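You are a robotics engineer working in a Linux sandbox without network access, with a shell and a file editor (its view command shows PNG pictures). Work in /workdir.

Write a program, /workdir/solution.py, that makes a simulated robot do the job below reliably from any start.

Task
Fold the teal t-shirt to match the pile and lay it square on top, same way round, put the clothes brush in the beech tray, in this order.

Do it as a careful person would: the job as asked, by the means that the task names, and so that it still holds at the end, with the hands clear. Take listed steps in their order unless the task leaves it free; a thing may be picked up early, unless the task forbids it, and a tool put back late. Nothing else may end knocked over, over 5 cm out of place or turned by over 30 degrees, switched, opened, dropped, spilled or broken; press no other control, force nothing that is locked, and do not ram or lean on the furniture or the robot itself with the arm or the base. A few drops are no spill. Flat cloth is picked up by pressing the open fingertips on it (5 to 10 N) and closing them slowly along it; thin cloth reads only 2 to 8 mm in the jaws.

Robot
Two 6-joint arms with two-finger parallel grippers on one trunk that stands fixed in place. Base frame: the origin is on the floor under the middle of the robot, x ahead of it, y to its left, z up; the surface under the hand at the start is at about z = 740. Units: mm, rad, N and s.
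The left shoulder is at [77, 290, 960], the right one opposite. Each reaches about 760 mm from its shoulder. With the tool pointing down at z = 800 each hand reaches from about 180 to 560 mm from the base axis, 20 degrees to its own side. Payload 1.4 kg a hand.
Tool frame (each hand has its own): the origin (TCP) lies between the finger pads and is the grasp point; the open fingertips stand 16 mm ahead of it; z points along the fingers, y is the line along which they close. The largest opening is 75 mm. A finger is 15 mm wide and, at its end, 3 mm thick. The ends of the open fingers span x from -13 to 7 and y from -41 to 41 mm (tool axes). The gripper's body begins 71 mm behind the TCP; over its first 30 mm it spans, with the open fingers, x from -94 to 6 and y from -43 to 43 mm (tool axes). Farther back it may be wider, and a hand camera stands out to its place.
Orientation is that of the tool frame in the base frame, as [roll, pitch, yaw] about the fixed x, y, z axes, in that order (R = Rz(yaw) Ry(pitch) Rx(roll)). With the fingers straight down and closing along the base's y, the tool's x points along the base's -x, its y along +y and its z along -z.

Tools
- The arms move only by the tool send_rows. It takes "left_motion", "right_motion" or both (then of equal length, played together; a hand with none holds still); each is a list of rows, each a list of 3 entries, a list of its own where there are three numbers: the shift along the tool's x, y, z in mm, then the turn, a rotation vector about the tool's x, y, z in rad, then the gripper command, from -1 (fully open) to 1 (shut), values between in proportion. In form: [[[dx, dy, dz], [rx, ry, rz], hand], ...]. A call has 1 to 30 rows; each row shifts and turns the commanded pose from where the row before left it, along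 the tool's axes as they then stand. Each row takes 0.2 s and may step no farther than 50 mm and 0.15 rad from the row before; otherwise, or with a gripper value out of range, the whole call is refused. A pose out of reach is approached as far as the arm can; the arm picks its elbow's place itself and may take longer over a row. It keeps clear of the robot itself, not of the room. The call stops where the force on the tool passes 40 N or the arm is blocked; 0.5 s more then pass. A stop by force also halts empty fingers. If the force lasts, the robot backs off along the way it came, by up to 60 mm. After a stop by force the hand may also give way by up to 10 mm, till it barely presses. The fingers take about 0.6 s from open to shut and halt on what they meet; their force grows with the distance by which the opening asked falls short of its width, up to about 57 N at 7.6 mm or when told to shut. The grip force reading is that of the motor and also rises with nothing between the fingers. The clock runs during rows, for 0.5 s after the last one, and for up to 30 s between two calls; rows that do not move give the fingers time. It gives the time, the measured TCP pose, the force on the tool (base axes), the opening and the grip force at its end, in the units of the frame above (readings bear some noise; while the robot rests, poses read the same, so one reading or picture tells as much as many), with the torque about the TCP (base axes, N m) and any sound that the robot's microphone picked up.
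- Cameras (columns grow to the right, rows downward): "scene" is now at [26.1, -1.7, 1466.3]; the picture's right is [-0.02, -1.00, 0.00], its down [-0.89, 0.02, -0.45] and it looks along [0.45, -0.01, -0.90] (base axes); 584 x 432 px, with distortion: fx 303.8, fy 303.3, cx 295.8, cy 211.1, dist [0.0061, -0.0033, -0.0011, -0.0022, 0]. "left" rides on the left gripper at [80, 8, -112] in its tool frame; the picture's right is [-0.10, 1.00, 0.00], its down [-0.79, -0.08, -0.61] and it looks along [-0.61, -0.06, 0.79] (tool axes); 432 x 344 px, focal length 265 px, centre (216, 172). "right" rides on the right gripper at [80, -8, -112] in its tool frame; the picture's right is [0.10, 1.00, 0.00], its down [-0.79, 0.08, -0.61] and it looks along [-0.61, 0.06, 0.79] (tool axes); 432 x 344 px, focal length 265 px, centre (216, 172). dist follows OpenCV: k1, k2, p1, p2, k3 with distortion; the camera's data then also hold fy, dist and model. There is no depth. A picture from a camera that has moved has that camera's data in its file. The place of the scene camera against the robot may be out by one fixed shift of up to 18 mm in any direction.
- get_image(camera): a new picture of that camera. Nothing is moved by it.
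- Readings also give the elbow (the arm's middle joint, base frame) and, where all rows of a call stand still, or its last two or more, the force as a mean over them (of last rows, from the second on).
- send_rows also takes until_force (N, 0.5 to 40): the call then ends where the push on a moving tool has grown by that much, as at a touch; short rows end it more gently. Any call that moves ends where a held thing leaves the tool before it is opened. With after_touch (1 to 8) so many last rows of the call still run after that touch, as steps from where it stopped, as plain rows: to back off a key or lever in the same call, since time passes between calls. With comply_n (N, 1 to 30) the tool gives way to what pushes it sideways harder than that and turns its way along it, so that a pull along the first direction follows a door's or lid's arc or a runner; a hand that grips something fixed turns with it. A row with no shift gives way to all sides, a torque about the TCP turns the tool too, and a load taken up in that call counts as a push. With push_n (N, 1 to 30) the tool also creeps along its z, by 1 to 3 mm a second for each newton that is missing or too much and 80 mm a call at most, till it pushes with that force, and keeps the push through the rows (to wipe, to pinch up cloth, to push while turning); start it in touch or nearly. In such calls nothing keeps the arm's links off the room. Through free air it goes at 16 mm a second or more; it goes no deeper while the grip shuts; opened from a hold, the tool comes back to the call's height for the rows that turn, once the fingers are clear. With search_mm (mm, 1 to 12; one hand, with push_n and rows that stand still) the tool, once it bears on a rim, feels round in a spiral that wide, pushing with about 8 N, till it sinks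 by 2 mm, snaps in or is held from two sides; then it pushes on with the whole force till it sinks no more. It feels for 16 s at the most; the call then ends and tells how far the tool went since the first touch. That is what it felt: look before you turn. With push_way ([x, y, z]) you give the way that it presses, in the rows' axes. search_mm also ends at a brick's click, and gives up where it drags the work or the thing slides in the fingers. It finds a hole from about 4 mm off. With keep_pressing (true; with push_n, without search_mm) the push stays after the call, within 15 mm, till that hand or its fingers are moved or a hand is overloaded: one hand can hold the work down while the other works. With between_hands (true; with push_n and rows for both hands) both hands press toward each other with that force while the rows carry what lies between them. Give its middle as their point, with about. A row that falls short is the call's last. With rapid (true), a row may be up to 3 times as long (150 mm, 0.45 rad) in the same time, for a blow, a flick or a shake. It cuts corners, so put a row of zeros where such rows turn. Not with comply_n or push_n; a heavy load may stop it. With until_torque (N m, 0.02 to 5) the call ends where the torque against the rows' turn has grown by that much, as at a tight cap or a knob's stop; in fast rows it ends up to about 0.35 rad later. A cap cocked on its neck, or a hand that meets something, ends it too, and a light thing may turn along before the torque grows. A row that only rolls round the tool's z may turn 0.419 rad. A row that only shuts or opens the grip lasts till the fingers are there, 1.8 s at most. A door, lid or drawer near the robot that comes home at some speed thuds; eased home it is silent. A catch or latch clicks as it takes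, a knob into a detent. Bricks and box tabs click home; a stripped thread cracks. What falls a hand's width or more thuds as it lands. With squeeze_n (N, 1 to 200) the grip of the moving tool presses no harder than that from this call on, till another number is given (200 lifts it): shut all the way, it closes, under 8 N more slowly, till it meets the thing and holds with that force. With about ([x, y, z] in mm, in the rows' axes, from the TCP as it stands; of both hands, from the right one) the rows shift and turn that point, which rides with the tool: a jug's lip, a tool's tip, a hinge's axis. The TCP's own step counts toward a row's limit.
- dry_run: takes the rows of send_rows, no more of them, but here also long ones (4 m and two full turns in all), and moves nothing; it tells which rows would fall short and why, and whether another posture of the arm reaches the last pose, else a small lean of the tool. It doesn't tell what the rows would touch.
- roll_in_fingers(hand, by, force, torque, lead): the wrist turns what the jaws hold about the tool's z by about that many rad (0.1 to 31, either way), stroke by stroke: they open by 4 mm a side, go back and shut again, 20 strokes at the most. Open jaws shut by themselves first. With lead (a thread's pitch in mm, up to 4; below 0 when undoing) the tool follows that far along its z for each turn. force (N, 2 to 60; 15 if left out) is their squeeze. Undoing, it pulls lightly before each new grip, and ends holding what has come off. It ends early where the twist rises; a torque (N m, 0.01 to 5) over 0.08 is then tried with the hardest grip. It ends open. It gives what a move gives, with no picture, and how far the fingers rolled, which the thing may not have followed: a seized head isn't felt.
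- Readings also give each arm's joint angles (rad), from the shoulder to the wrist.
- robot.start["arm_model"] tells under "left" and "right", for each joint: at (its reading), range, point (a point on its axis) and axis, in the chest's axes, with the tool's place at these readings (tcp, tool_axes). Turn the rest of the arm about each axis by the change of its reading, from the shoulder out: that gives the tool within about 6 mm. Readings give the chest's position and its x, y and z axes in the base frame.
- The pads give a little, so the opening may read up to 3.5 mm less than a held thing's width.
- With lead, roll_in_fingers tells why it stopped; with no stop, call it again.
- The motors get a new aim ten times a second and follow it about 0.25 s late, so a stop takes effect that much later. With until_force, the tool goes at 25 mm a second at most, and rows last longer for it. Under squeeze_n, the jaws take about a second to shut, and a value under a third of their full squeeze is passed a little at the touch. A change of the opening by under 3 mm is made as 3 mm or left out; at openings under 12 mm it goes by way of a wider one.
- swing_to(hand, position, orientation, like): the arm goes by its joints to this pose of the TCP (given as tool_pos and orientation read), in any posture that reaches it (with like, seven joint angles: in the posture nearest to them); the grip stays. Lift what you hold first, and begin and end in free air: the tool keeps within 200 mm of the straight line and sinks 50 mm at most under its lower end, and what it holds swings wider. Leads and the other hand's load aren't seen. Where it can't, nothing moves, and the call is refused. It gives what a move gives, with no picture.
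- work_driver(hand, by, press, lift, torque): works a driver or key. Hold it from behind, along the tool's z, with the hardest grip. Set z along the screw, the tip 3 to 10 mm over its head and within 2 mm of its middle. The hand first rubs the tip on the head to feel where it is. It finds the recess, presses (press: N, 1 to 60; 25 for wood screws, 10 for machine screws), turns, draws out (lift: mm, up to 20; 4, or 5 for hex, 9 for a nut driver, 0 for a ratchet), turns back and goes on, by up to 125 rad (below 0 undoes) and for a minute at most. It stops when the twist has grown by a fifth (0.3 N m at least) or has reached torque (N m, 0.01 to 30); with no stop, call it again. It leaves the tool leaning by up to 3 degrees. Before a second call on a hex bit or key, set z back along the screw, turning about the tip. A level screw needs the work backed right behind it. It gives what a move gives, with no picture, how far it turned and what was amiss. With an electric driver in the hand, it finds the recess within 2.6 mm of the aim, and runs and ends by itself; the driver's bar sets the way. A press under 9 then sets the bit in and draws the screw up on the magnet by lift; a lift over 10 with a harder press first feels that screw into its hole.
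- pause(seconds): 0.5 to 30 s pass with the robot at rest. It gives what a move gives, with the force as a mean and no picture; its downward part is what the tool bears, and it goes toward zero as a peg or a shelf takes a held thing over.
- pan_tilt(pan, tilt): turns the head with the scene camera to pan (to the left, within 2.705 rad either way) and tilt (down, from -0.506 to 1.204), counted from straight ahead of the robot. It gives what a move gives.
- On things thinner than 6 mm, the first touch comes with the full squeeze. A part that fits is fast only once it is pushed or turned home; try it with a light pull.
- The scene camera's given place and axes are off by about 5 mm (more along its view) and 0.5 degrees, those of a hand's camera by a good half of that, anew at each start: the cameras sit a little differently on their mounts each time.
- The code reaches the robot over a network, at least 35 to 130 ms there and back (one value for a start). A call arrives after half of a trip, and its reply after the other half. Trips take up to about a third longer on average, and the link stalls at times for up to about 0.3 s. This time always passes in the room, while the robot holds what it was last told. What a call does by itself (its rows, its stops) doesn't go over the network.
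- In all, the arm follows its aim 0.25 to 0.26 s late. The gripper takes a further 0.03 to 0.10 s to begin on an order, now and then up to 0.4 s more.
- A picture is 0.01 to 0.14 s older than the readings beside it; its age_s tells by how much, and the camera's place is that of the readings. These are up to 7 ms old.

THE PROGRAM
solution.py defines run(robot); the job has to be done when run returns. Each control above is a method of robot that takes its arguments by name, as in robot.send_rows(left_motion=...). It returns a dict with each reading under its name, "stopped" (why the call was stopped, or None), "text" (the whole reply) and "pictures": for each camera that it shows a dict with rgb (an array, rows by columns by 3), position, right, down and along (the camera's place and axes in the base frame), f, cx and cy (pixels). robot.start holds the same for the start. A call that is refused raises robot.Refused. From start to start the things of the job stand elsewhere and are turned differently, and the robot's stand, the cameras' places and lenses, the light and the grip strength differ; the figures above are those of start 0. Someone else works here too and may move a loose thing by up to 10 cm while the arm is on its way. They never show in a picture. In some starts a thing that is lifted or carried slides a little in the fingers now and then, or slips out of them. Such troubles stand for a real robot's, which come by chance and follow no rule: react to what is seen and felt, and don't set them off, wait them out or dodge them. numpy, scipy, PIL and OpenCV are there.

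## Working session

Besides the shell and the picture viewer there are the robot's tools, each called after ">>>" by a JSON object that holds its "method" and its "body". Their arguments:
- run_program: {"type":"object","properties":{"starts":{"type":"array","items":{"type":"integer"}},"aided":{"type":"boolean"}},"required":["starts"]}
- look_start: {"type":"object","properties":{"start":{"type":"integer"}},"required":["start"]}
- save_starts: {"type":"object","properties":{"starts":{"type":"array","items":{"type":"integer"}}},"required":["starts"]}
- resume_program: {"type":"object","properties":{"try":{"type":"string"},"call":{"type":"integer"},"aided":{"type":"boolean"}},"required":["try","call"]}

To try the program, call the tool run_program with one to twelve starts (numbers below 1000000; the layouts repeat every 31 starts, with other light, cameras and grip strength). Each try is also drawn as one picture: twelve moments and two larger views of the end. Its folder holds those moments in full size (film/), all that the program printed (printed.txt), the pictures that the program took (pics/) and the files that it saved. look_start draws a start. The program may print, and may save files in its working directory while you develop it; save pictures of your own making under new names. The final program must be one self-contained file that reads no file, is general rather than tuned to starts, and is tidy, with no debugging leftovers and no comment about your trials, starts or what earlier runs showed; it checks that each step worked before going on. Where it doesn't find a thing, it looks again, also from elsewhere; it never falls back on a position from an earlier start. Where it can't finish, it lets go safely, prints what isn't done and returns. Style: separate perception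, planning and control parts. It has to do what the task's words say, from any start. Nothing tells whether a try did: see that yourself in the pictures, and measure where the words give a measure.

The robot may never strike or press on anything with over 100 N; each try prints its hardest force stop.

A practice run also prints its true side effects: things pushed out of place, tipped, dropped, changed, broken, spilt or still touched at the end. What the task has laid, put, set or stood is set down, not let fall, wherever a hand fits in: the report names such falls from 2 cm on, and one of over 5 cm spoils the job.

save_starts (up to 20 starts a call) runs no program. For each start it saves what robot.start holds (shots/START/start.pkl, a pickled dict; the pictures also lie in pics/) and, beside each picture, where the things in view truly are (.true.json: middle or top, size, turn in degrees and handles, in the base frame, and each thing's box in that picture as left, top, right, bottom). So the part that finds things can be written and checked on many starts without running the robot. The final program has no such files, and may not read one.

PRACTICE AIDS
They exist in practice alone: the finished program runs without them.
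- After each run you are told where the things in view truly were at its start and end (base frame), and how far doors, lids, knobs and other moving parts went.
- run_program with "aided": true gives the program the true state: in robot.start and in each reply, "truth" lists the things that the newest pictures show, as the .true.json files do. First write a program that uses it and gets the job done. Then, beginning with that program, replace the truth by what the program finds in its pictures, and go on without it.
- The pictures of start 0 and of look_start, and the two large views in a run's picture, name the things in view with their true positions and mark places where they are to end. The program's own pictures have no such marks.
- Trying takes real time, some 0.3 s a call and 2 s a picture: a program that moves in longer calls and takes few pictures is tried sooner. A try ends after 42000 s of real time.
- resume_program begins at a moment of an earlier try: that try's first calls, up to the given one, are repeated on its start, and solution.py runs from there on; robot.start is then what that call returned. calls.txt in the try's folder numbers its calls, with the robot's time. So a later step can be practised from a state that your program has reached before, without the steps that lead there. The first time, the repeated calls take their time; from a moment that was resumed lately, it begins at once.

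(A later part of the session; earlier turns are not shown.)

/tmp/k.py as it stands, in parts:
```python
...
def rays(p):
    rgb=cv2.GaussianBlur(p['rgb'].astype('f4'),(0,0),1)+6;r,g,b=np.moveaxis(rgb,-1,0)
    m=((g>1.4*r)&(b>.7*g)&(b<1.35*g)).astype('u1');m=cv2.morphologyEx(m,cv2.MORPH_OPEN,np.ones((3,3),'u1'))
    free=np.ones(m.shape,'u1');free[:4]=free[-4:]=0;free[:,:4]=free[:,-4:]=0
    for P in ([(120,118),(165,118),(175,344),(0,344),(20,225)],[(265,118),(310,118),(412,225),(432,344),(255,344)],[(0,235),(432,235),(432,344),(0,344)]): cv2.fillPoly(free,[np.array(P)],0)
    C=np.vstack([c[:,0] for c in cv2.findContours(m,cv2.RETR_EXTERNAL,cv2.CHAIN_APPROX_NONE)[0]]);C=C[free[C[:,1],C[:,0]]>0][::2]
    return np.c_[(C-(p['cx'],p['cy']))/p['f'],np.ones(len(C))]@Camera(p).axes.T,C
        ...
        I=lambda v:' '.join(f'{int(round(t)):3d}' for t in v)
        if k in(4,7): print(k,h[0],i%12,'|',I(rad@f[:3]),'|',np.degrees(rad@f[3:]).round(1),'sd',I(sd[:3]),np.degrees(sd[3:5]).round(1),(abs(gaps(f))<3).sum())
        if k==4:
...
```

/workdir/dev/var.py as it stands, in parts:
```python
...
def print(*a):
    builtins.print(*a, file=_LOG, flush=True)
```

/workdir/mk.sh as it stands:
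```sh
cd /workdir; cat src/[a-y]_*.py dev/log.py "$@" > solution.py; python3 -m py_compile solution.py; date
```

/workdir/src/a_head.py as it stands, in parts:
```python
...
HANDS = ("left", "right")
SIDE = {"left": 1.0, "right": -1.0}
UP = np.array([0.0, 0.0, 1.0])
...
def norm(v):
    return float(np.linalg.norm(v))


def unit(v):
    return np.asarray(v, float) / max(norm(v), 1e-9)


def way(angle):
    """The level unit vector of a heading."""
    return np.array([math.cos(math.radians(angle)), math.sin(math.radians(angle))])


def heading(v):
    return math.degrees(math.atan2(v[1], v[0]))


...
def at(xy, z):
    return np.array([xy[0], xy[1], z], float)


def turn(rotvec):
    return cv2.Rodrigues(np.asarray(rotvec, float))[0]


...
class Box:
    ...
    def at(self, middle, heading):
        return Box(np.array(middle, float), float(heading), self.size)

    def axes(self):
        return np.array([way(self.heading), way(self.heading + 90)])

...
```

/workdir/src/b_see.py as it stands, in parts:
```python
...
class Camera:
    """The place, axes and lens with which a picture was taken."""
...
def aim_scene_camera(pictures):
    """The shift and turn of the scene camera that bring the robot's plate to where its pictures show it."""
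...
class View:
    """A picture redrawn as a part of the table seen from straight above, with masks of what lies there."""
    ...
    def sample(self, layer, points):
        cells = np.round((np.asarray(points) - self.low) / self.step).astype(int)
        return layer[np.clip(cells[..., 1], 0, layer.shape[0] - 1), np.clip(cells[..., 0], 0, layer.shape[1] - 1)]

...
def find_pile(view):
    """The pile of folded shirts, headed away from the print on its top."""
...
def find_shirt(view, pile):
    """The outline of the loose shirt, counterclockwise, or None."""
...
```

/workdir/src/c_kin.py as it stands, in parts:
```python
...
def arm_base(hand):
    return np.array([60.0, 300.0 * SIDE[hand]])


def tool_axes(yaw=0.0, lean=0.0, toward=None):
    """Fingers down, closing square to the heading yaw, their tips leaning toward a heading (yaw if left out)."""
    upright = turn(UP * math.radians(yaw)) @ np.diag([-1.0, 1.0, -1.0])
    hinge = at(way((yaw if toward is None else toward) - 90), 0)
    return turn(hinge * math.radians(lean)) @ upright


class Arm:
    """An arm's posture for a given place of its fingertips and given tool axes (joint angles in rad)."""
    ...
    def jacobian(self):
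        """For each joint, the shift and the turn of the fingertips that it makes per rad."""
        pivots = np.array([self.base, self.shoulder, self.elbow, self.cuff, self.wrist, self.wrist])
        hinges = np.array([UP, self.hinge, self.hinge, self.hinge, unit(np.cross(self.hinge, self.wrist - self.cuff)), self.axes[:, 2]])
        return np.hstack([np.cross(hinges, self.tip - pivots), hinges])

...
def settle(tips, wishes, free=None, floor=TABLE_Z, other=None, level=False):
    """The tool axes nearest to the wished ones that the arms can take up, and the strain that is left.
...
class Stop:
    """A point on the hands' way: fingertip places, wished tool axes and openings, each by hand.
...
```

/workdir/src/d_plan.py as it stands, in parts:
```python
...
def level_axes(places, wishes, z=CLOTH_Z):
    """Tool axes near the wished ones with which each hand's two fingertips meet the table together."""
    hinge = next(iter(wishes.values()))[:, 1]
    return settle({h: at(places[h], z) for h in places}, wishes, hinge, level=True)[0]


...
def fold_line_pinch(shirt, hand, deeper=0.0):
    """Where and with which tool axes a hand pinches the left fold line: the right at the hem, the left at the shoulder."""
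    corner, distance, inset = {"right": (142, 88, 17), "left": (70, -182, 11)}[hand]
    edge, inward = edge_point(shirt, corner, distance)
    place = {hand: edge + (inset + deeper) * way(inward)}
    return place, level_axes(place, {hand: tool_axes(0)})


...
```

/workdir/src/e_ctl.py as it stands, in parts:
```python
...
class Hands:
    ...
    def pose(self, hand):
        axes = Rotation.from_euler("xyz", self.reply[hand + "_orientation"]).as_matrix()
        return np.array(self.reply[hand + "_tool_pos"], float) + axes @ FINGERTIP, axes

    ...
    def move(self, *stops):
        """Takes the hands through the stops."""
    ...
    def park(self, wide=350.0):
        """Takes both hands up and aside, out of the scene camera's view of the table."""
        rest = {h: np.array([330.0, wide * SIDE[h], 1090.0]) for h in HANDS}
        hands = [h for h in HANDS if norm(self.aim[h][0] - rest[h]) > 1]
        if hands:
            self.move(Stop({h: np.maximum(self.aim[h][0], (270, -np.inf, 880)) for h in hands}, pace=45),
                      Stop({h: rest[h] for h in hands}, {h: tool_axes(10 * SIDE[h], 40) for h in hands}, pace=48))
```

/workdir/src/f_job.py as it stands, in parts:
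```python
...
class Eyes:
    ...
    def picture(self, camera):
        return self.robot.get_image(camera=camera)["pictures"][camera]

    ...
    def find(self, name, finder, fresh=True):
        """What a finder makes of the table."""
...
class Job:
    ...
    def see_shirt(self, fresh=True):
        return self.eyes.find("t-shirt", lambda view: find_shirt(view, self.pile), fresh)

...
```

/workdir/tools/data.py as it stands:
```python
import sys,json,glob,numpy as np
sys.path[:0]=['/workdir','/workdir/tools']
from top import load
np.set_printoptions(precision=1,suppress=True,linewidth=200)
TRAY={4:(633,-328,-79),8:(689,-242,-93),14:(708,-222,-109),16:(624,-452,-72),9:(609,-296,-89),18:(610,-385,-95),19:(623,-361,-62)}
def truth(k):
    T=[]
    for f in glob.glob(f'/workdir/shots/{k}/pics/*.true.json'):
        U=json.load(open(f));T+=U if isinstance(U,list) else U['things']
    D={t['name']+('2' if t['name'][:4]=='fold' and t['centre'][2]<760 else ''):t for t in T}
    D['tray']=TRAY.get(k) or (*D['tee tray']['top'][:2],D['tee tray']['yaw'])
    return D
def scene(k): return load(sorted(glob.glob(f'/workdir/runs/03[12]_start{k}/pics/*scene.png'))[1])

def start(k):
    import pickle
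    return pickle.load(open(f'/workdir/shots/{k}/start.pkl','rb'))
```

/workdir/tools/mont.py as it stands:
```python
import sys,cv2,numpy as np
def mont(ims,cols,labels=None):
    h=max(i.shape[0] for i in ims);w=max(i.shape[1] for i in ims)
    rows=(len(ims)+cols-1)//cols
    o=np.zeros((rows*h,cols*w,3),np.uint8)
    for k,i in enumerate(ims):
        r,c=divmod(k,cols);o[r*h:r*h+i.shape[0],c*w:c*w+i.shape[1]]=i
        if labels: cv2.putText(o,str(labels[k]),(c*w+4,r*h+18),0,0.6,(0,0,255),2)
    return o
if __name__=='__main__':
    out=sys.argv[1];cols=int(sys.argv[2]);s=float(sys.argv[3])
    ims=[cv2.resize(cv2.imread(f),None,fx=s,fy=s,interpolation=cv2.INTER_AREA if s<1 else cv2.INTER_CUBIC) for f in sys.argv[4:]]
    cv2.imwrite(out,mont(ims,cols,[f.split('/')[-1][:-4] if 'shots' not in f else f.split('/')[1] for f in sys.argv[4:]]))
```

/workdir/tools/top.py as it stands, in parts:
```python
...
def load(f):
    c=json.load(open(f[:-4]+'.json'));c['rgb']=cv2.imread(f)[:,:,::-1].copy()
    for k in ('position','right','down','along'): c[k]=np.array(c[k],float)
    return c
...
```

View /workdir/v/a.png

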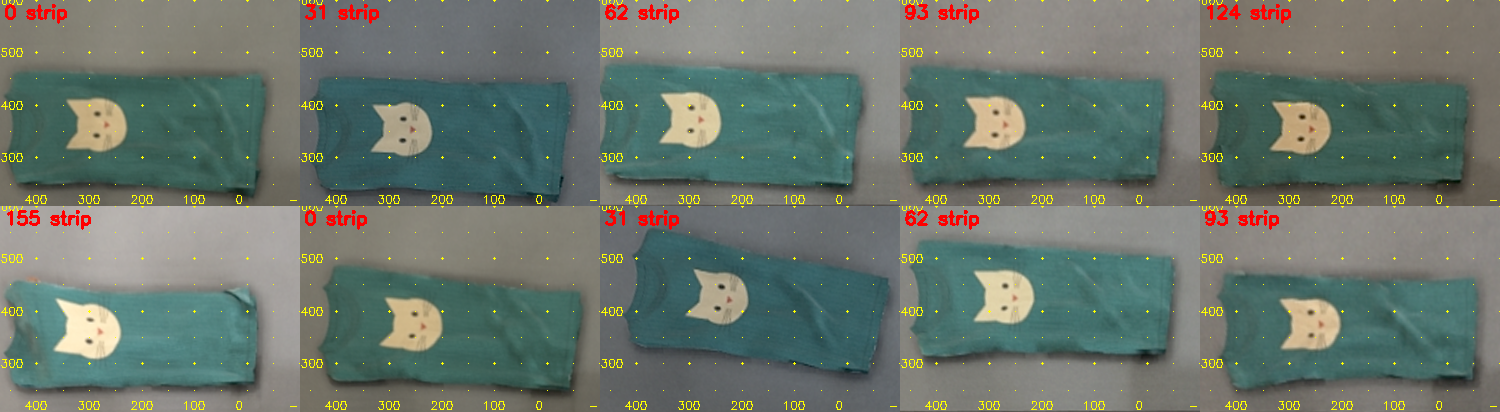

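```bash
cd /workdir && sed -i 's/C=np.vstack(\[c\[:,0\] for c in cv2.findContours(m,cv2.RETR_EXTERNAL,cv2.CHAIN_APPROX_NONE)\[0\]\])/C=np.vstack([np.zeros((1,2),int)]+[c[:,0] for c in cv2.findContours(m,cv2.RETR_EXTERNAL,cv2.CHAIN_APPROX_NONE)[0]])/; s/if k in(4,7): print/if 0: print/' /tmp/k.py && python3 /tmp/k.py && cat > /tmp/k2.py <<'E'
import sys,pickle; sys.path.insert(0,'/workdir/tools')
from show import *
OUT=pickle.load(open('/tmp/kin.pkl','rb'))
for k in OUT:
  for h in HANDS:
    P=[]
    for hh,tip,A,f,I in OUT[k]:
        if hh==h:
            w,V=np.linalg.eigh(I);P.append((Arm(h,tip,A).jacobian().T,A,f,(V*np.sqrt(np.maximum(w,0))).T))
    def parts(x): return [L@(J@x[:6]+np.r_[A@(x[6:9]-np.cross(x[9:],[83,0,-128])),A@x[9:]]-f) for J,A,f,L in P]
    doubt=np.r_[[.04]*6,[2]*3,[.003]*3]
    r=least_squares(lambda x:np.r_[np.concatenate([p/(1+norm(p)**2/9)**.35 for p in parts(x)]),x/doubt],np.zeros(12),x_scale=doubt)
    print(k,h[0],np.degrees(r.x[:6]),r.x[6:9],np.array([norm(p) for p in parts(r.x)]))
print(np.degrees(np.sqrt(np.diag(np.linalg.inv(r.jac.T@r.jac)))[:6]))
E
python3 /tmp/k2.py
```

```text
4 l [ 1.1  0.1 -0.  -2.7  1.9  0.1] [ 1.4  2.2 -8.5] [ 4.3  3.   3.1  4.8  4.2  6.6  3.3  8.6  8.7 12.2 16.1  1.9]
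4 r [-1.3  3.1 -2.4  4.1 -0.8  0.8] [-0.5 -1.8 -3.1] [ 7.5  2.2  2.7  4.6  4.8  7.   4.8 12.2  0.9 75.1  7.   3. ]
0 l [ 1.   0.5  0.3 -1.5  1.3  2.3] [ 1.9  2.8 -7.7] [3.7 3.  2.  2.4 2.  5.5 2.2 3.5 6.5 2.7 3.  2.8]
0 r [-0.2  1.5 -0.8 -0.3  1.8 -2. ] [-1.3  0.9 -5.5] [ 1.6  2.5  2.3  2.6  7.6  1.8  3.6 10.8  1.8  2.6  2.3  2.8]
7 l [-0.3  0.5  0.1 -2.8 -1.1 -0.6] [ 1.4  1.1 -4.9] [10.4  2.1  1.2  2.   2.3  6.9  3.5  1.8  3.7  2.5  4.3  1.4]
7 r [-0.6  0.2  0.5 -3.1 -1.2 -5.1] [0.6 1.  0.7] [ 1.7  2.   1.7  1.6  7.1  2.3  8.3  5.   0.  27.   3.   3. ]
12 l [ 0.1 -0.3  1.4 -3.5  0.4 -3.6] [ 0.5  0.7 -0.8] [ 1.7  2.   2.4  3.   1.9  8.   1.9  5.2  5.3  8.7 17.7  4.1]
12 r [-0.5  3.  -3.7  2.8  2.  -0.2] [ 0.3 -1.1 -4.6] [51.   2.1  3.   2.8  6.7  4.8  4.7  4.7  0.6  9.8  3.   3.3]
[0.1 0.4 0.8 0.5 0.1 0.2]
```

View /workdir/v/a.png

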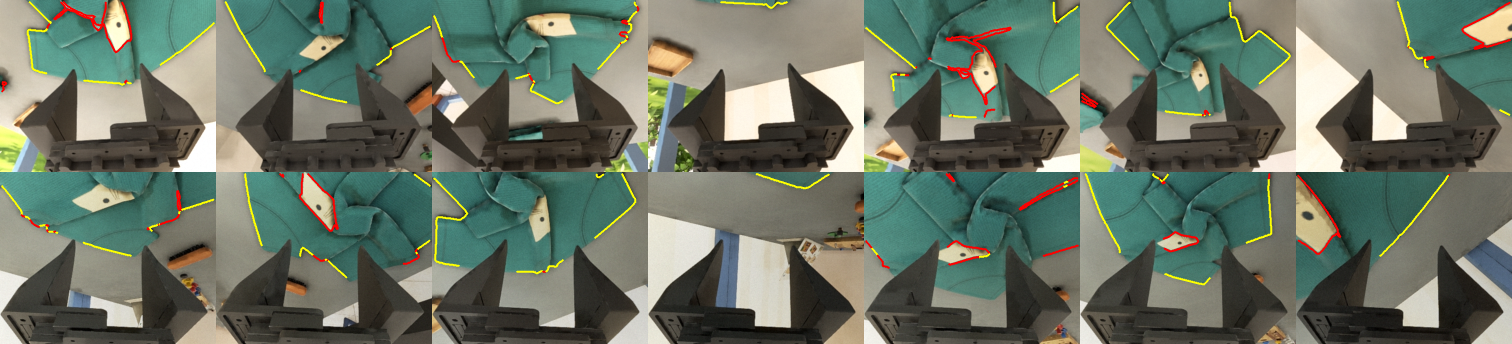

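```bash
cd /workdir
cat > dev/e23.py <<'E'


def run(robot):
    job = Job(robot)
    c, e = job.hands, job.eyes
    job.pile = e.find("pile", find_pile)
    o = job.see_shirt(False)
    m, v = o.mean(0), e.view
    busy = cv2.dilate((v.teal | v.warm | (v.vivid > 0.35)).astype("u1"), np.ones((55, 55), "u1"))
    ext = lambda a, k: (lambda p: p + k * unit(m - p))(o[np.argmax(o @ way(a))])
    T = []
    for h in HANDS:
        s = SIDE[h]

        def see(p, dyaw, z, lean=0):
            r = heading(p - arm_base(h))
            A = wish = tool_axes(r + dyaw, lean, r)
            tip = at(p, z)
            for _ in range(6):
                d = A @ [-0.28, 0, 0.96]
                eye = tip + A @ [83, 0, -128]
                tip = tip + 0.5 * at(p - (eye + d * (743 - eye[2]) / d[2])[:2], 0)
                tip[0] = max(tip[0], 270)
                A = settle({h: tip}, {h: wish})[0][h]
            c.move(Stop({h: tip}, {h: A}, 38, pace=45))
            e.picture(h)
        see(m, 0, 1000)
        see(ext(90 * s, 70), 75, 940)
        see(ext(90 * s, 70), -75, 940)
        see(ext(90 * s, 40), 0, 830)
        see(ext(140 * s, 40), 0, 860)
        see(ext(-90 * s, 60), 0, 900, 20)
        see(ext(-140 * s, 30), 50 * s, 830)
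        P, A = fold_line_pinch(o, h)
        c.move(Stop({h: at(P[h], 805)}, A))
        e.picture(h)
        for reach in (240, 340, 440, 540, 640):
            for a in sorted(range(-40, 41, 4), key=lambda a: abs(a + 25 * s)):
                p = arm_base(h) + reach * way(a)
                if not v.sample(busy, p) and p[0] > 250 and job.pile.middle[1] < p[1] < 420:
                    P, A = {h: p}, level_axes({h: p}, {h: tool_axes(a)})
                    Z = lambda z, **k: Stop({h: at(p, z)}, A, 0, **k)
                    c.move(Z(810, pace=45), Z(765, pace=15), Z(736, pace=5, loads={h: 2 * UP}))
                    rec = [h, c.pose(h), c.sent[h], c.reply[h + "_ft_force"]]
                    c.move(Z(733, pace=4, loads={h: 6 * UP}))
                    T.append(rec + [c.pose(h), c.sent[h], c.reply[h + "_ft_force"]])
                    c.move(Z(810))
                    break
        c.park()
    if _LOG:
        pickle.dump(T, open("touch.pkl", "wb"))
E
sh mk.sh dev/e23.py; python3 tools/fake.py 4 0 7 12 1 | grep -E "!!|Error|end|File"
```

```text
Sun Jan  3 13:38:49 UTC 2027
== end 4 108.2 cpu 2
== end 0 108.6 cpu 1
== end 7 96.4 cpu 1
== end 12 106.4 cpu 1
== end 1 119.4 cpu 1
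```

>>> {"method": "run_program", "body": {"starts": [4,0,12,1]}}

```text
start 4: the program ran to its end; ended at 111 s after 62 calls; force stops 0; side effects: none; picture: runs/035_start4/film.png
truly, at the start (base frame, mm): teal t-shirt middle [450.0, 96.0, 747.0], its own corners (two of the hem, then the upper outer ends) [[286.0, 257.0, 742.0], [268.0, -27.0, 742.0], [484.0, -143.0, 742.0], [562.0, 321.0, 742.0]], the middle of its top edge [639.0, 68.0, 746.0], 67% lying open; clothes brush middle [423.0, 406.0, 756.0], turned -74.0 degrees; folded teal t-shirt middle [359.0, -341.0, 771.0], turned -90.0 degrees; folded teal t-shirt middle [356.0, -338.0, 750.0], turned -92.0 degrees
truly, at the end (base frame, mm): teal t-shirt middle [450.0, 96.0, 747.0], its own corners (two of the hem, then the upper outer ends) [[286.0, 257.0, 742.0], [268.0, -27.0, 742.0], [484.0, -143.0, 742.0], [562.0, 321.0, 742.0]], the middle of its top edge [639.0, 68.0, 746.0], 67% lying open; clothes brush middle [423.0, 406.0, 756.0], turned -74.0 degrees; tee tray top [633.0, -328.0, 745.0], turned -79.0 degrees; folded teal t-shirt middle [359.0, -341.0, 771.0], turned -90.0 degrees; folded teal t-shirt middle [356.0, -338.0, 750.0], turned -92.0 degrees

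start 0: the program ran to its end; ended at 113 s after 62 calls; force stops 0; side effects: none; picture: runs/035_start0/film.png
truly, at the start (base frame, mm): teal t-shirt middle [384.0, 37.0, 747.0], its own corners (two of the hem, then the upper outer ends) [[220.0, 198.0, 742.0], [202.0, -86.0, 742.0], [418.0, -202.0, 743.0], [496.0, 262.0, 743.0]], the middle of its top edge [573.0, 9.0, 746.0], 67% lying open; clothes brush middle [303.0, 333.0, 756.0], turned 114.0 degrees; tee tray top [519.0, -367.0, 745.0], turned -95.0 degrees; folded teal t-shirt middle [306.0, -395.0, 771.0], turned -91.0 degrees; folded teal t-shirt middle [303.0, -392.0, 750.0], turned -93.0 degrees
truly, at the end (base frame, mm): teal t-shirt middle [384.0, 37.0, 747.0], its own corners (two of the hem, then the upper outer ends) [[220.0, 198.0, 742.0], [202.0, -86.0, 742.0], [418.0, -202.0, 743.0], [496.0, 262.0, 743.0]], the middle of its top edge [573.0, 9.0, 746.0], 67% lying open; clothes brush middle [303.0, 333.0, 756.0], turned 114.0 degrees; tee tray top [519.0, -367.0, 745.0], turned -95.0 degrees; folded teal t-shirt middle [306.0, -395.0, 771.0], turned -91.0 degrees; folded teal t-shirt middle [303.0, -392.0, 750.0], turned -93.0 degrees; beech tray middle [519.0, -367.0, 752.0], turned -95.0 degrees; wheel knob middle [420.0, 530.0, 749.0], turned -90.0 degrees

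start 12: the program ran to its end; ended at 113 s after 62 calls; force stops 0; side effects: none; picture: runs/035_start12/film.png
truly, at the start (base frame, mm): teal t-shirt middle [434.0, 37.0, 747.0], its own corners (two of the hem, then the upper outer ends) [[270.0, 199.0, 742.0], [252.0, -86.0, 742.0], [468.0, -202.0, 743.0], [546.0, 262.0, 743.0]], the middle of its top edge [623.0, 9.0, 746.0], 67% lying open; clothes brush middle [429.0, 329.0, 756.0], turned 33.0 degrees; tee tray top [625.0, -296.0, 745.0], turned -76.0 degrees; folded teal t-shirt middle [361.0, -416.0, 771.0], turned -89.0 degrees; folded teal t-shirt middle [358.0, -412.0, 750.0], turned -91.0 degrees; beech tray middle [625.0, -296.0, 752.0], turned -76.0 degrees; wheel knob middle [470.0, 530.0, 749.0], turned -90.0 degrees
truly, at the end (base frame, mm): teal t-shirt middle [434.0, 37.0, 747.0], its own corners (two of the hem, then the upper outer ends) [[270.0, 199.0, 742.0], [252.0, -86.0, 742.0], [468.0, -202.0, 743.0], [546.0, 262.0, 743.0]], the middle of its top edge [623.0, 9.0, 746.0], 67% lying open; clothes brush middle [429.0, 329.0, 756.0], turned 33.0 degrees; tee tray top [625.0, -296.0, 745.0], turned -76.0 degrees; folded teal t-shirt middle [361.0, -416.0, 771.0], turned -89.0 degrees; folded teal t-shirt middle [358.0, -412.0, 750.0], turned -91.0 degrees; wheel knob middle [470.0, 530.0, 749.0], turned -90.0 degrees

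start 1: the program ran to its end; ended at 125 s after 68 calls; force stops 0; side effects: none; picture: runs/035_start1/film.png
truly, at the start (base frame, mm): teal t-shirt middle [438.0, 56.0, 747.0], its own corners (two of the hem, then the upper outer ends) [[274.0, 217.0, 742.0], [256.0, -67.0, 742.0], [472.0, -183.0, 742.0], [550.0, 281.0, 742.0]], the middle of its top edge [627.0, 27.0, 746.0], 67% lying open; clothes brush middle [266.0, 273.0, 756.0], turned -1.0 degrees; tee tray top [575.0, -381.0, 745.0], turned -78.0 degrees; folded teal t-shirt middle [311.0, -351.0, 771.0], turned -85.0 degrees; folded teal t-shirt middle [312.0, -344.0, 750.0], turned -88.0 degrees; beech tray middle [575.0, -381.0, 752.0], turned -78.0 degrees
truly, at the end (base frame, mm): teal t-shirt middle [438.0, 56.0, 747.0], its own corners (two of the hem, then the upper outer ends) [[274.0, 217.0, 742.0], [256.0, -67.0, 742.0], [472.0, -183.0, 742.0], [550.0, 281.0, 742.0]], the middle of its top edge [627.0, 27.0, 746.0], 67% lying open; clothes brush middle [266.0, 273.0, 756.0], turned -1.0 degrees; tee tray top [575.0, -381.0, 745.0], turned -78.0 degrees; folded teal t-shirt middle [311.0, -351.0, 771.0], turned -85.0 degrees; folded teal t-shirt middle [312.0, -344.0, 750.0], turned -88.0 degrees; wheel knob middle [420.0, 530.0, 749.0], turned -90.0 degrees; yellow slider middle [422.0, 602.0, 757.0], turned -102.0 degrees
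```

```bash
cd /workdir && cat > /tmp/k.py <<'E'
import sys,pickle; sys.path.insert(0,'/workdir/tools')
from show import *
from scipy.ndimage import map_coordinates
def rays(p,op):
    rgb=cv2.GaussianBlur(p['rgb'].astype('f4'),(0,0),1)+6;r,g,b=np.moveaxis(rgb,-1,0)
    m=((g>1.4*r)&(b>.7*g)&(b<1.35*g)).astype('u1');m=cv2.morphologyEx(m,cv2.MORPH_OPEN,np.ones((3,3),'u1'))
    free=np.ones(m.shape,'u1');free[:4]=free[-4:]=0;free[:,:4]=free[:,-4:]=0;d=int((75-op)*.9)
    for P in ([(120+d,118),(165+d,118),(175+d,344),(0,344),(20+d,225)],[(265-d,118),(310-d,118),(412-d,225),(432,344),(255-d,344)],[(0,235),(432,235),(432,344),(0,344)]): cv2.fillPoly(free,[np.array(P)],0)
    grey=cv2.dilate(cv2.erode(((rgb.min(2)>.72*rgb.max(2))&(r<1.12*b+10)).astype('u1'),np.ones((5,5),'u1')),np.ones((15,15),'u1'))
    C=np.vstack([np.zeros((1,2),int)]+[c[:,0] for c in cv2.findContours(m,cv2.RETR_EXTERNAL,cv2.CHAIN_APPROX_NONE)[0]]);C=C[(free&grey)[C[:,1],C[:,0]]>0][::3]
    return np.c_[(C-(p['cx'],p['cy']))/p['f'],np.ones(len(C))]@Camera(p).axes.T,C
def load(d,op=38):
    D=pickle.load(open(d+'/data.pkl','rb'));fix=aim_scene_camera([D[0]['pic'],D[1]['pic']])
    v=View(Camera(D[1]['pic'],fix));o=find_shirt(v,find_pile(v))
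    m=cv2.fillPoly(np.zeros(v.seen.shape,'u1'),[np.round((o-v.low)/v.step).astype('i4')],1)
    sdf=cv2.GaussianBlur(cv2.distanceTransform(1-m,cv2.DIST_L2,0)-cv2.distanceTransform(m,cv2.DIST_L2,0),(0,0),1)*v.step
    P={h:[] for h in HANDS}
    for x in D[2:]:
        h=x['cam'];tip,A=x['poses'][h];P[h].append((rays(x['pic'],op)[0],np.array(x['pic']['position']),Arm(h,tip,A),sdf,v,x))
    return P
def err(a,x,sag):
    out=lambda p,q:np.cross(a.hinge,UP)@(p-q)
    q=x[:6].copy();q[1]+=sag[0]*(out(a.elbow,a.shoulder)*2+out(a.wrist,a.elbow))/600;q[2]+=sag[1]*out(a.wrist,a.elbow)/250;q[3]+=sag[2]*out(a.tip,a.cuff)/200
    return q@a.jacobian()
def gaps(p,x,sag):
    R,eye,a,sdf,v,_=p;f=err(a,x,sag);T=turn(f[3:]);e=a.tip+f[:3]+T@(eye+a.axes@x[6:9]-a.tip);t=R@(T@turn(a.axes@x[9:12])).T
    q=((e+t*(744-e[2])/t[:,2:])[:,:2]-v.low)/v.step
    return map_coordinates(sdf,q.T[::-1],order=1,mode='nearest',output=float)-x[12]
def tz(h,pose,x,sag):
    a=Arm(h,*pose);f=err(a,x,sag);A=turn(f[3:])@a.axes
    return a.tip[2]+f[2]+min(A[2,0]*10,A[2,0]*-5)-740
doubt=np.r_[np.radians([1.2,1.5,2.5,3,2,3.5]),[2.5]*3,[.003]*3,1.5]
def fit(P,T,sag,free=False):
    x=np.zeros(16);dd=np.r_[doubt,[.03]*3]
    def res(x,s):
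        g=np.concatenate([gaps(p,x,sag+free*x[13:]) for p in P])
        return np.r_[.4*np.sign(g)*np.sqrt(np.log1p((g/s)**2)),[tz(t[0],t[1],x,sag+free*x[13:])/1. for t in T],x/dd]
    for s in (20,8,3,1.5): r=least_squares(res,x,x_scale=dd,args=(s,),max_nfev=15);x=r.x
    return x
if __name__=='__main__':
  ims=[]
  for k in (4,0,12,1):
    d=f'runs/035_start{k}';P=load(d);T=pickle.load(open(d+'/touch.pkl','rb'))
    for h in HANDS:
        Th=[t for t in T if t[0]==h];z=np.zeros(3)
        x=fit(P[h],[],z,True)
        print(k,h[0],np.degrees(x[:6]),x[6:9],x[12:13],'sag',np.degrees(x[13:]),'mad',np.array([np.median(abs(gaps(p,x,x[13:]))) for p in P[h]]))
        print('    reach',[int(norm(t[1][0][:2]-arm_base(h))) for t in Th],'raw',np.array([tz(h,t[1],0*x,z) for t in Th]),'hard',np.array([t[4][0][2]-t[1][0][2] for t in Th]),'model',np.array([tz(h,t[1],x,x[13:]) for t in Th]))
        for p in P[h]*(k==4):
            im=p[5]['pic']['rgb'][:,:,::-1].copy()
            for c,g in zip(rays(p[5]['pic'],38)[1],gaps(p,x,x[13:])): cv2.circle(im,tuple(c.tolist()),3,(0,255,255) if abs(g)<3 else (0,0,255),-1)
            ims.append(cv2.resize(im[:250],None,fx=.42,fy=.42,interpolation=cv2.INTER_AREA))
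  cv2.imwrite('v/a.png',mont(ims,8))
E
time python3 /tmp/k.py
```

```text
4 l [ 0.4 -5.9  3.6 -3.8  1.4 -1. ] [-0.3  1.8 -4. ] [-2.9] sag [ 3.4 -0.6  0.4] mad [ 1.5  0.9  1.3  1.   1.2  1.8 66.6  3.1]
    reach [237, 337, 538, 635] raw [-0.5 -0.7  3.7 -1.1] hard [-0.1 -0.2 -0.6  0.1] model [4.2 3.8 4.1 1.6]
4 r [-1.1  2.2 -1.6  5.4  0.3  1.4] [ 0.3 -1.5 -2.3] [5.1] sag [ 0.  -1.2  0.6] mad [1.1 3.1 8.6 4.  2.6 1.3 4.1 1.1]
    reach [238, 338, 538, 640] raw [-2.  -0.8  5.7 15.3] hard [-0.6 -1.1 -0.9 -1.3] model [-1.9 -3.1 -1.3 -0.2]
0 l [ 0.7 -3.3  2.5 -2.8  1.2  1.9] [ 3.1  5.7 -8.7] [2.5] sag [1.1 0.6 1.3] mad [ 1.4  1.3  1.   4.2  1.1  1.5 93.2  1.4]
    reach [236, 437, 535, 635] raw [-0.6 -0.6 -1.2 -0.6] hard [-0.2 -0.7 -0.5 -1.5] model [1.  0.9 0.7 1.6]
0 r [-0.1 -2.1  1.3 -0.4  1.5 -2. ] [-1.  -1.2 -0.9] [2.9] sag [ 1.  -0.2  1. ] mad [ 0.8  0.7  4.2  1.7  1.4  0.7 73.1  1.9]
    reach [238, 337, 535, 638] raw [-0.9 -1.6 -0.6  0.4] hard [-0.4 -0.4 -0.8 -1.3] model [2.2 1.8 1.9 1.8]
12 l [-0.5 -5.5  2.7 -4.3 -0.2 -4.6] [ 2.  -0.1  0.7] [-0.4] sag [ 2.7  1.1 -0. ] mad [ 0.9  1.9  1.5  2.5  0.7  1.3 32.   0.9]
    reach [236, 337, 537, 635] raw [ 0.2  0.2  1.4 -2.6] hard [ 0.1 -0.1 -0.3 -0.4] model [4.6 4.6 2.5 0.6]
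12 r [-0.5 -1.8  0.8  0.7  1.5 -0.4] [ 0.1 -4.1 -3.9] [3.8] sag [0.7 0.8 1. ] mad [0.8 0.5 8.1 4.1 1.1 0.8 8.2 1. ]
    reach [238, 337, 436, 639] raw [-2.2 -1.9 -1.5  7.7] hard [-0.4 -0.6 -1.1 -0.3] model [1.1 1.3 1.  4.3]
1 l [-0.5 -3.2  1.9 -2.3 -2.2 -1.3] [ 3.   2.2 -4.6] [3.6] sag [1.3 0.3 0.1] mad [1.4 1.  0.8 2.1 0.7 1.9 8.4 0.7]
    reach [238, 337, 438, 538, 635] raw [-0.8 -1.2 -0.6 -1.4 -3. ] hard [-0.2 -0.4 -0.6 -0.7 -1.6] model [2.7 2.6 2.7 2.4 2.4]
1 r [ 0.9 -3.5  0.4 -3.6 -0.6 -0.3] [ 1.9  0.5 -0.3] [-3.1] sag [ 2.8  0.3 -1.5] mad [ 1.8  1.7  1.8  3.2  2.3  0.8 10.4  1.1]
    reach [237, 335, 438, 537, 636] raw [ 0.2 -0.   1.4  3.2 -3.8] hard [ 0.1  0.1 -0.1 -1.1 -0.1] model [ 2.4  0.9 -1.8 -1.1 -3.7]
real	0m9.770s
user	0m17.095s
sys	0m0.272s
```

View /workdir/v/a.png

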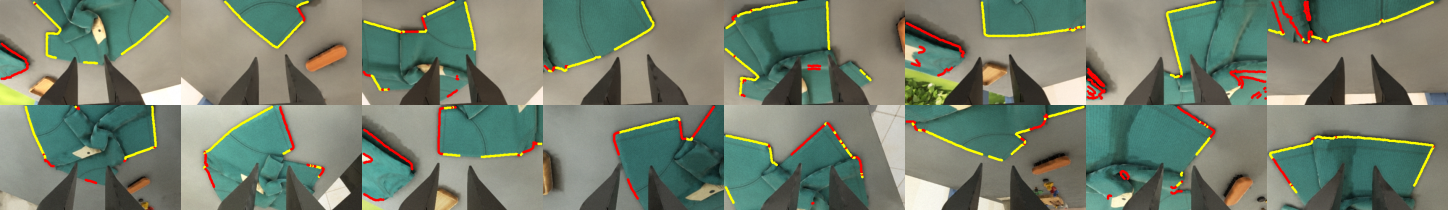

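```bash
cd /workdir && ls && wc -l src/*.py dev/log.py
```

```text
__pycache__
dev
mk.sh
pics
runs
shots
solution.py
src
start0
tools
v
   91 src/a_head.py
  259 src/b_see.py
  142 src/c_kin.py
  247 src/d_plan.py
  144 src/e_ctl.py
  217 src/f_job.py
   77 dev/log.py
 1177 total
```

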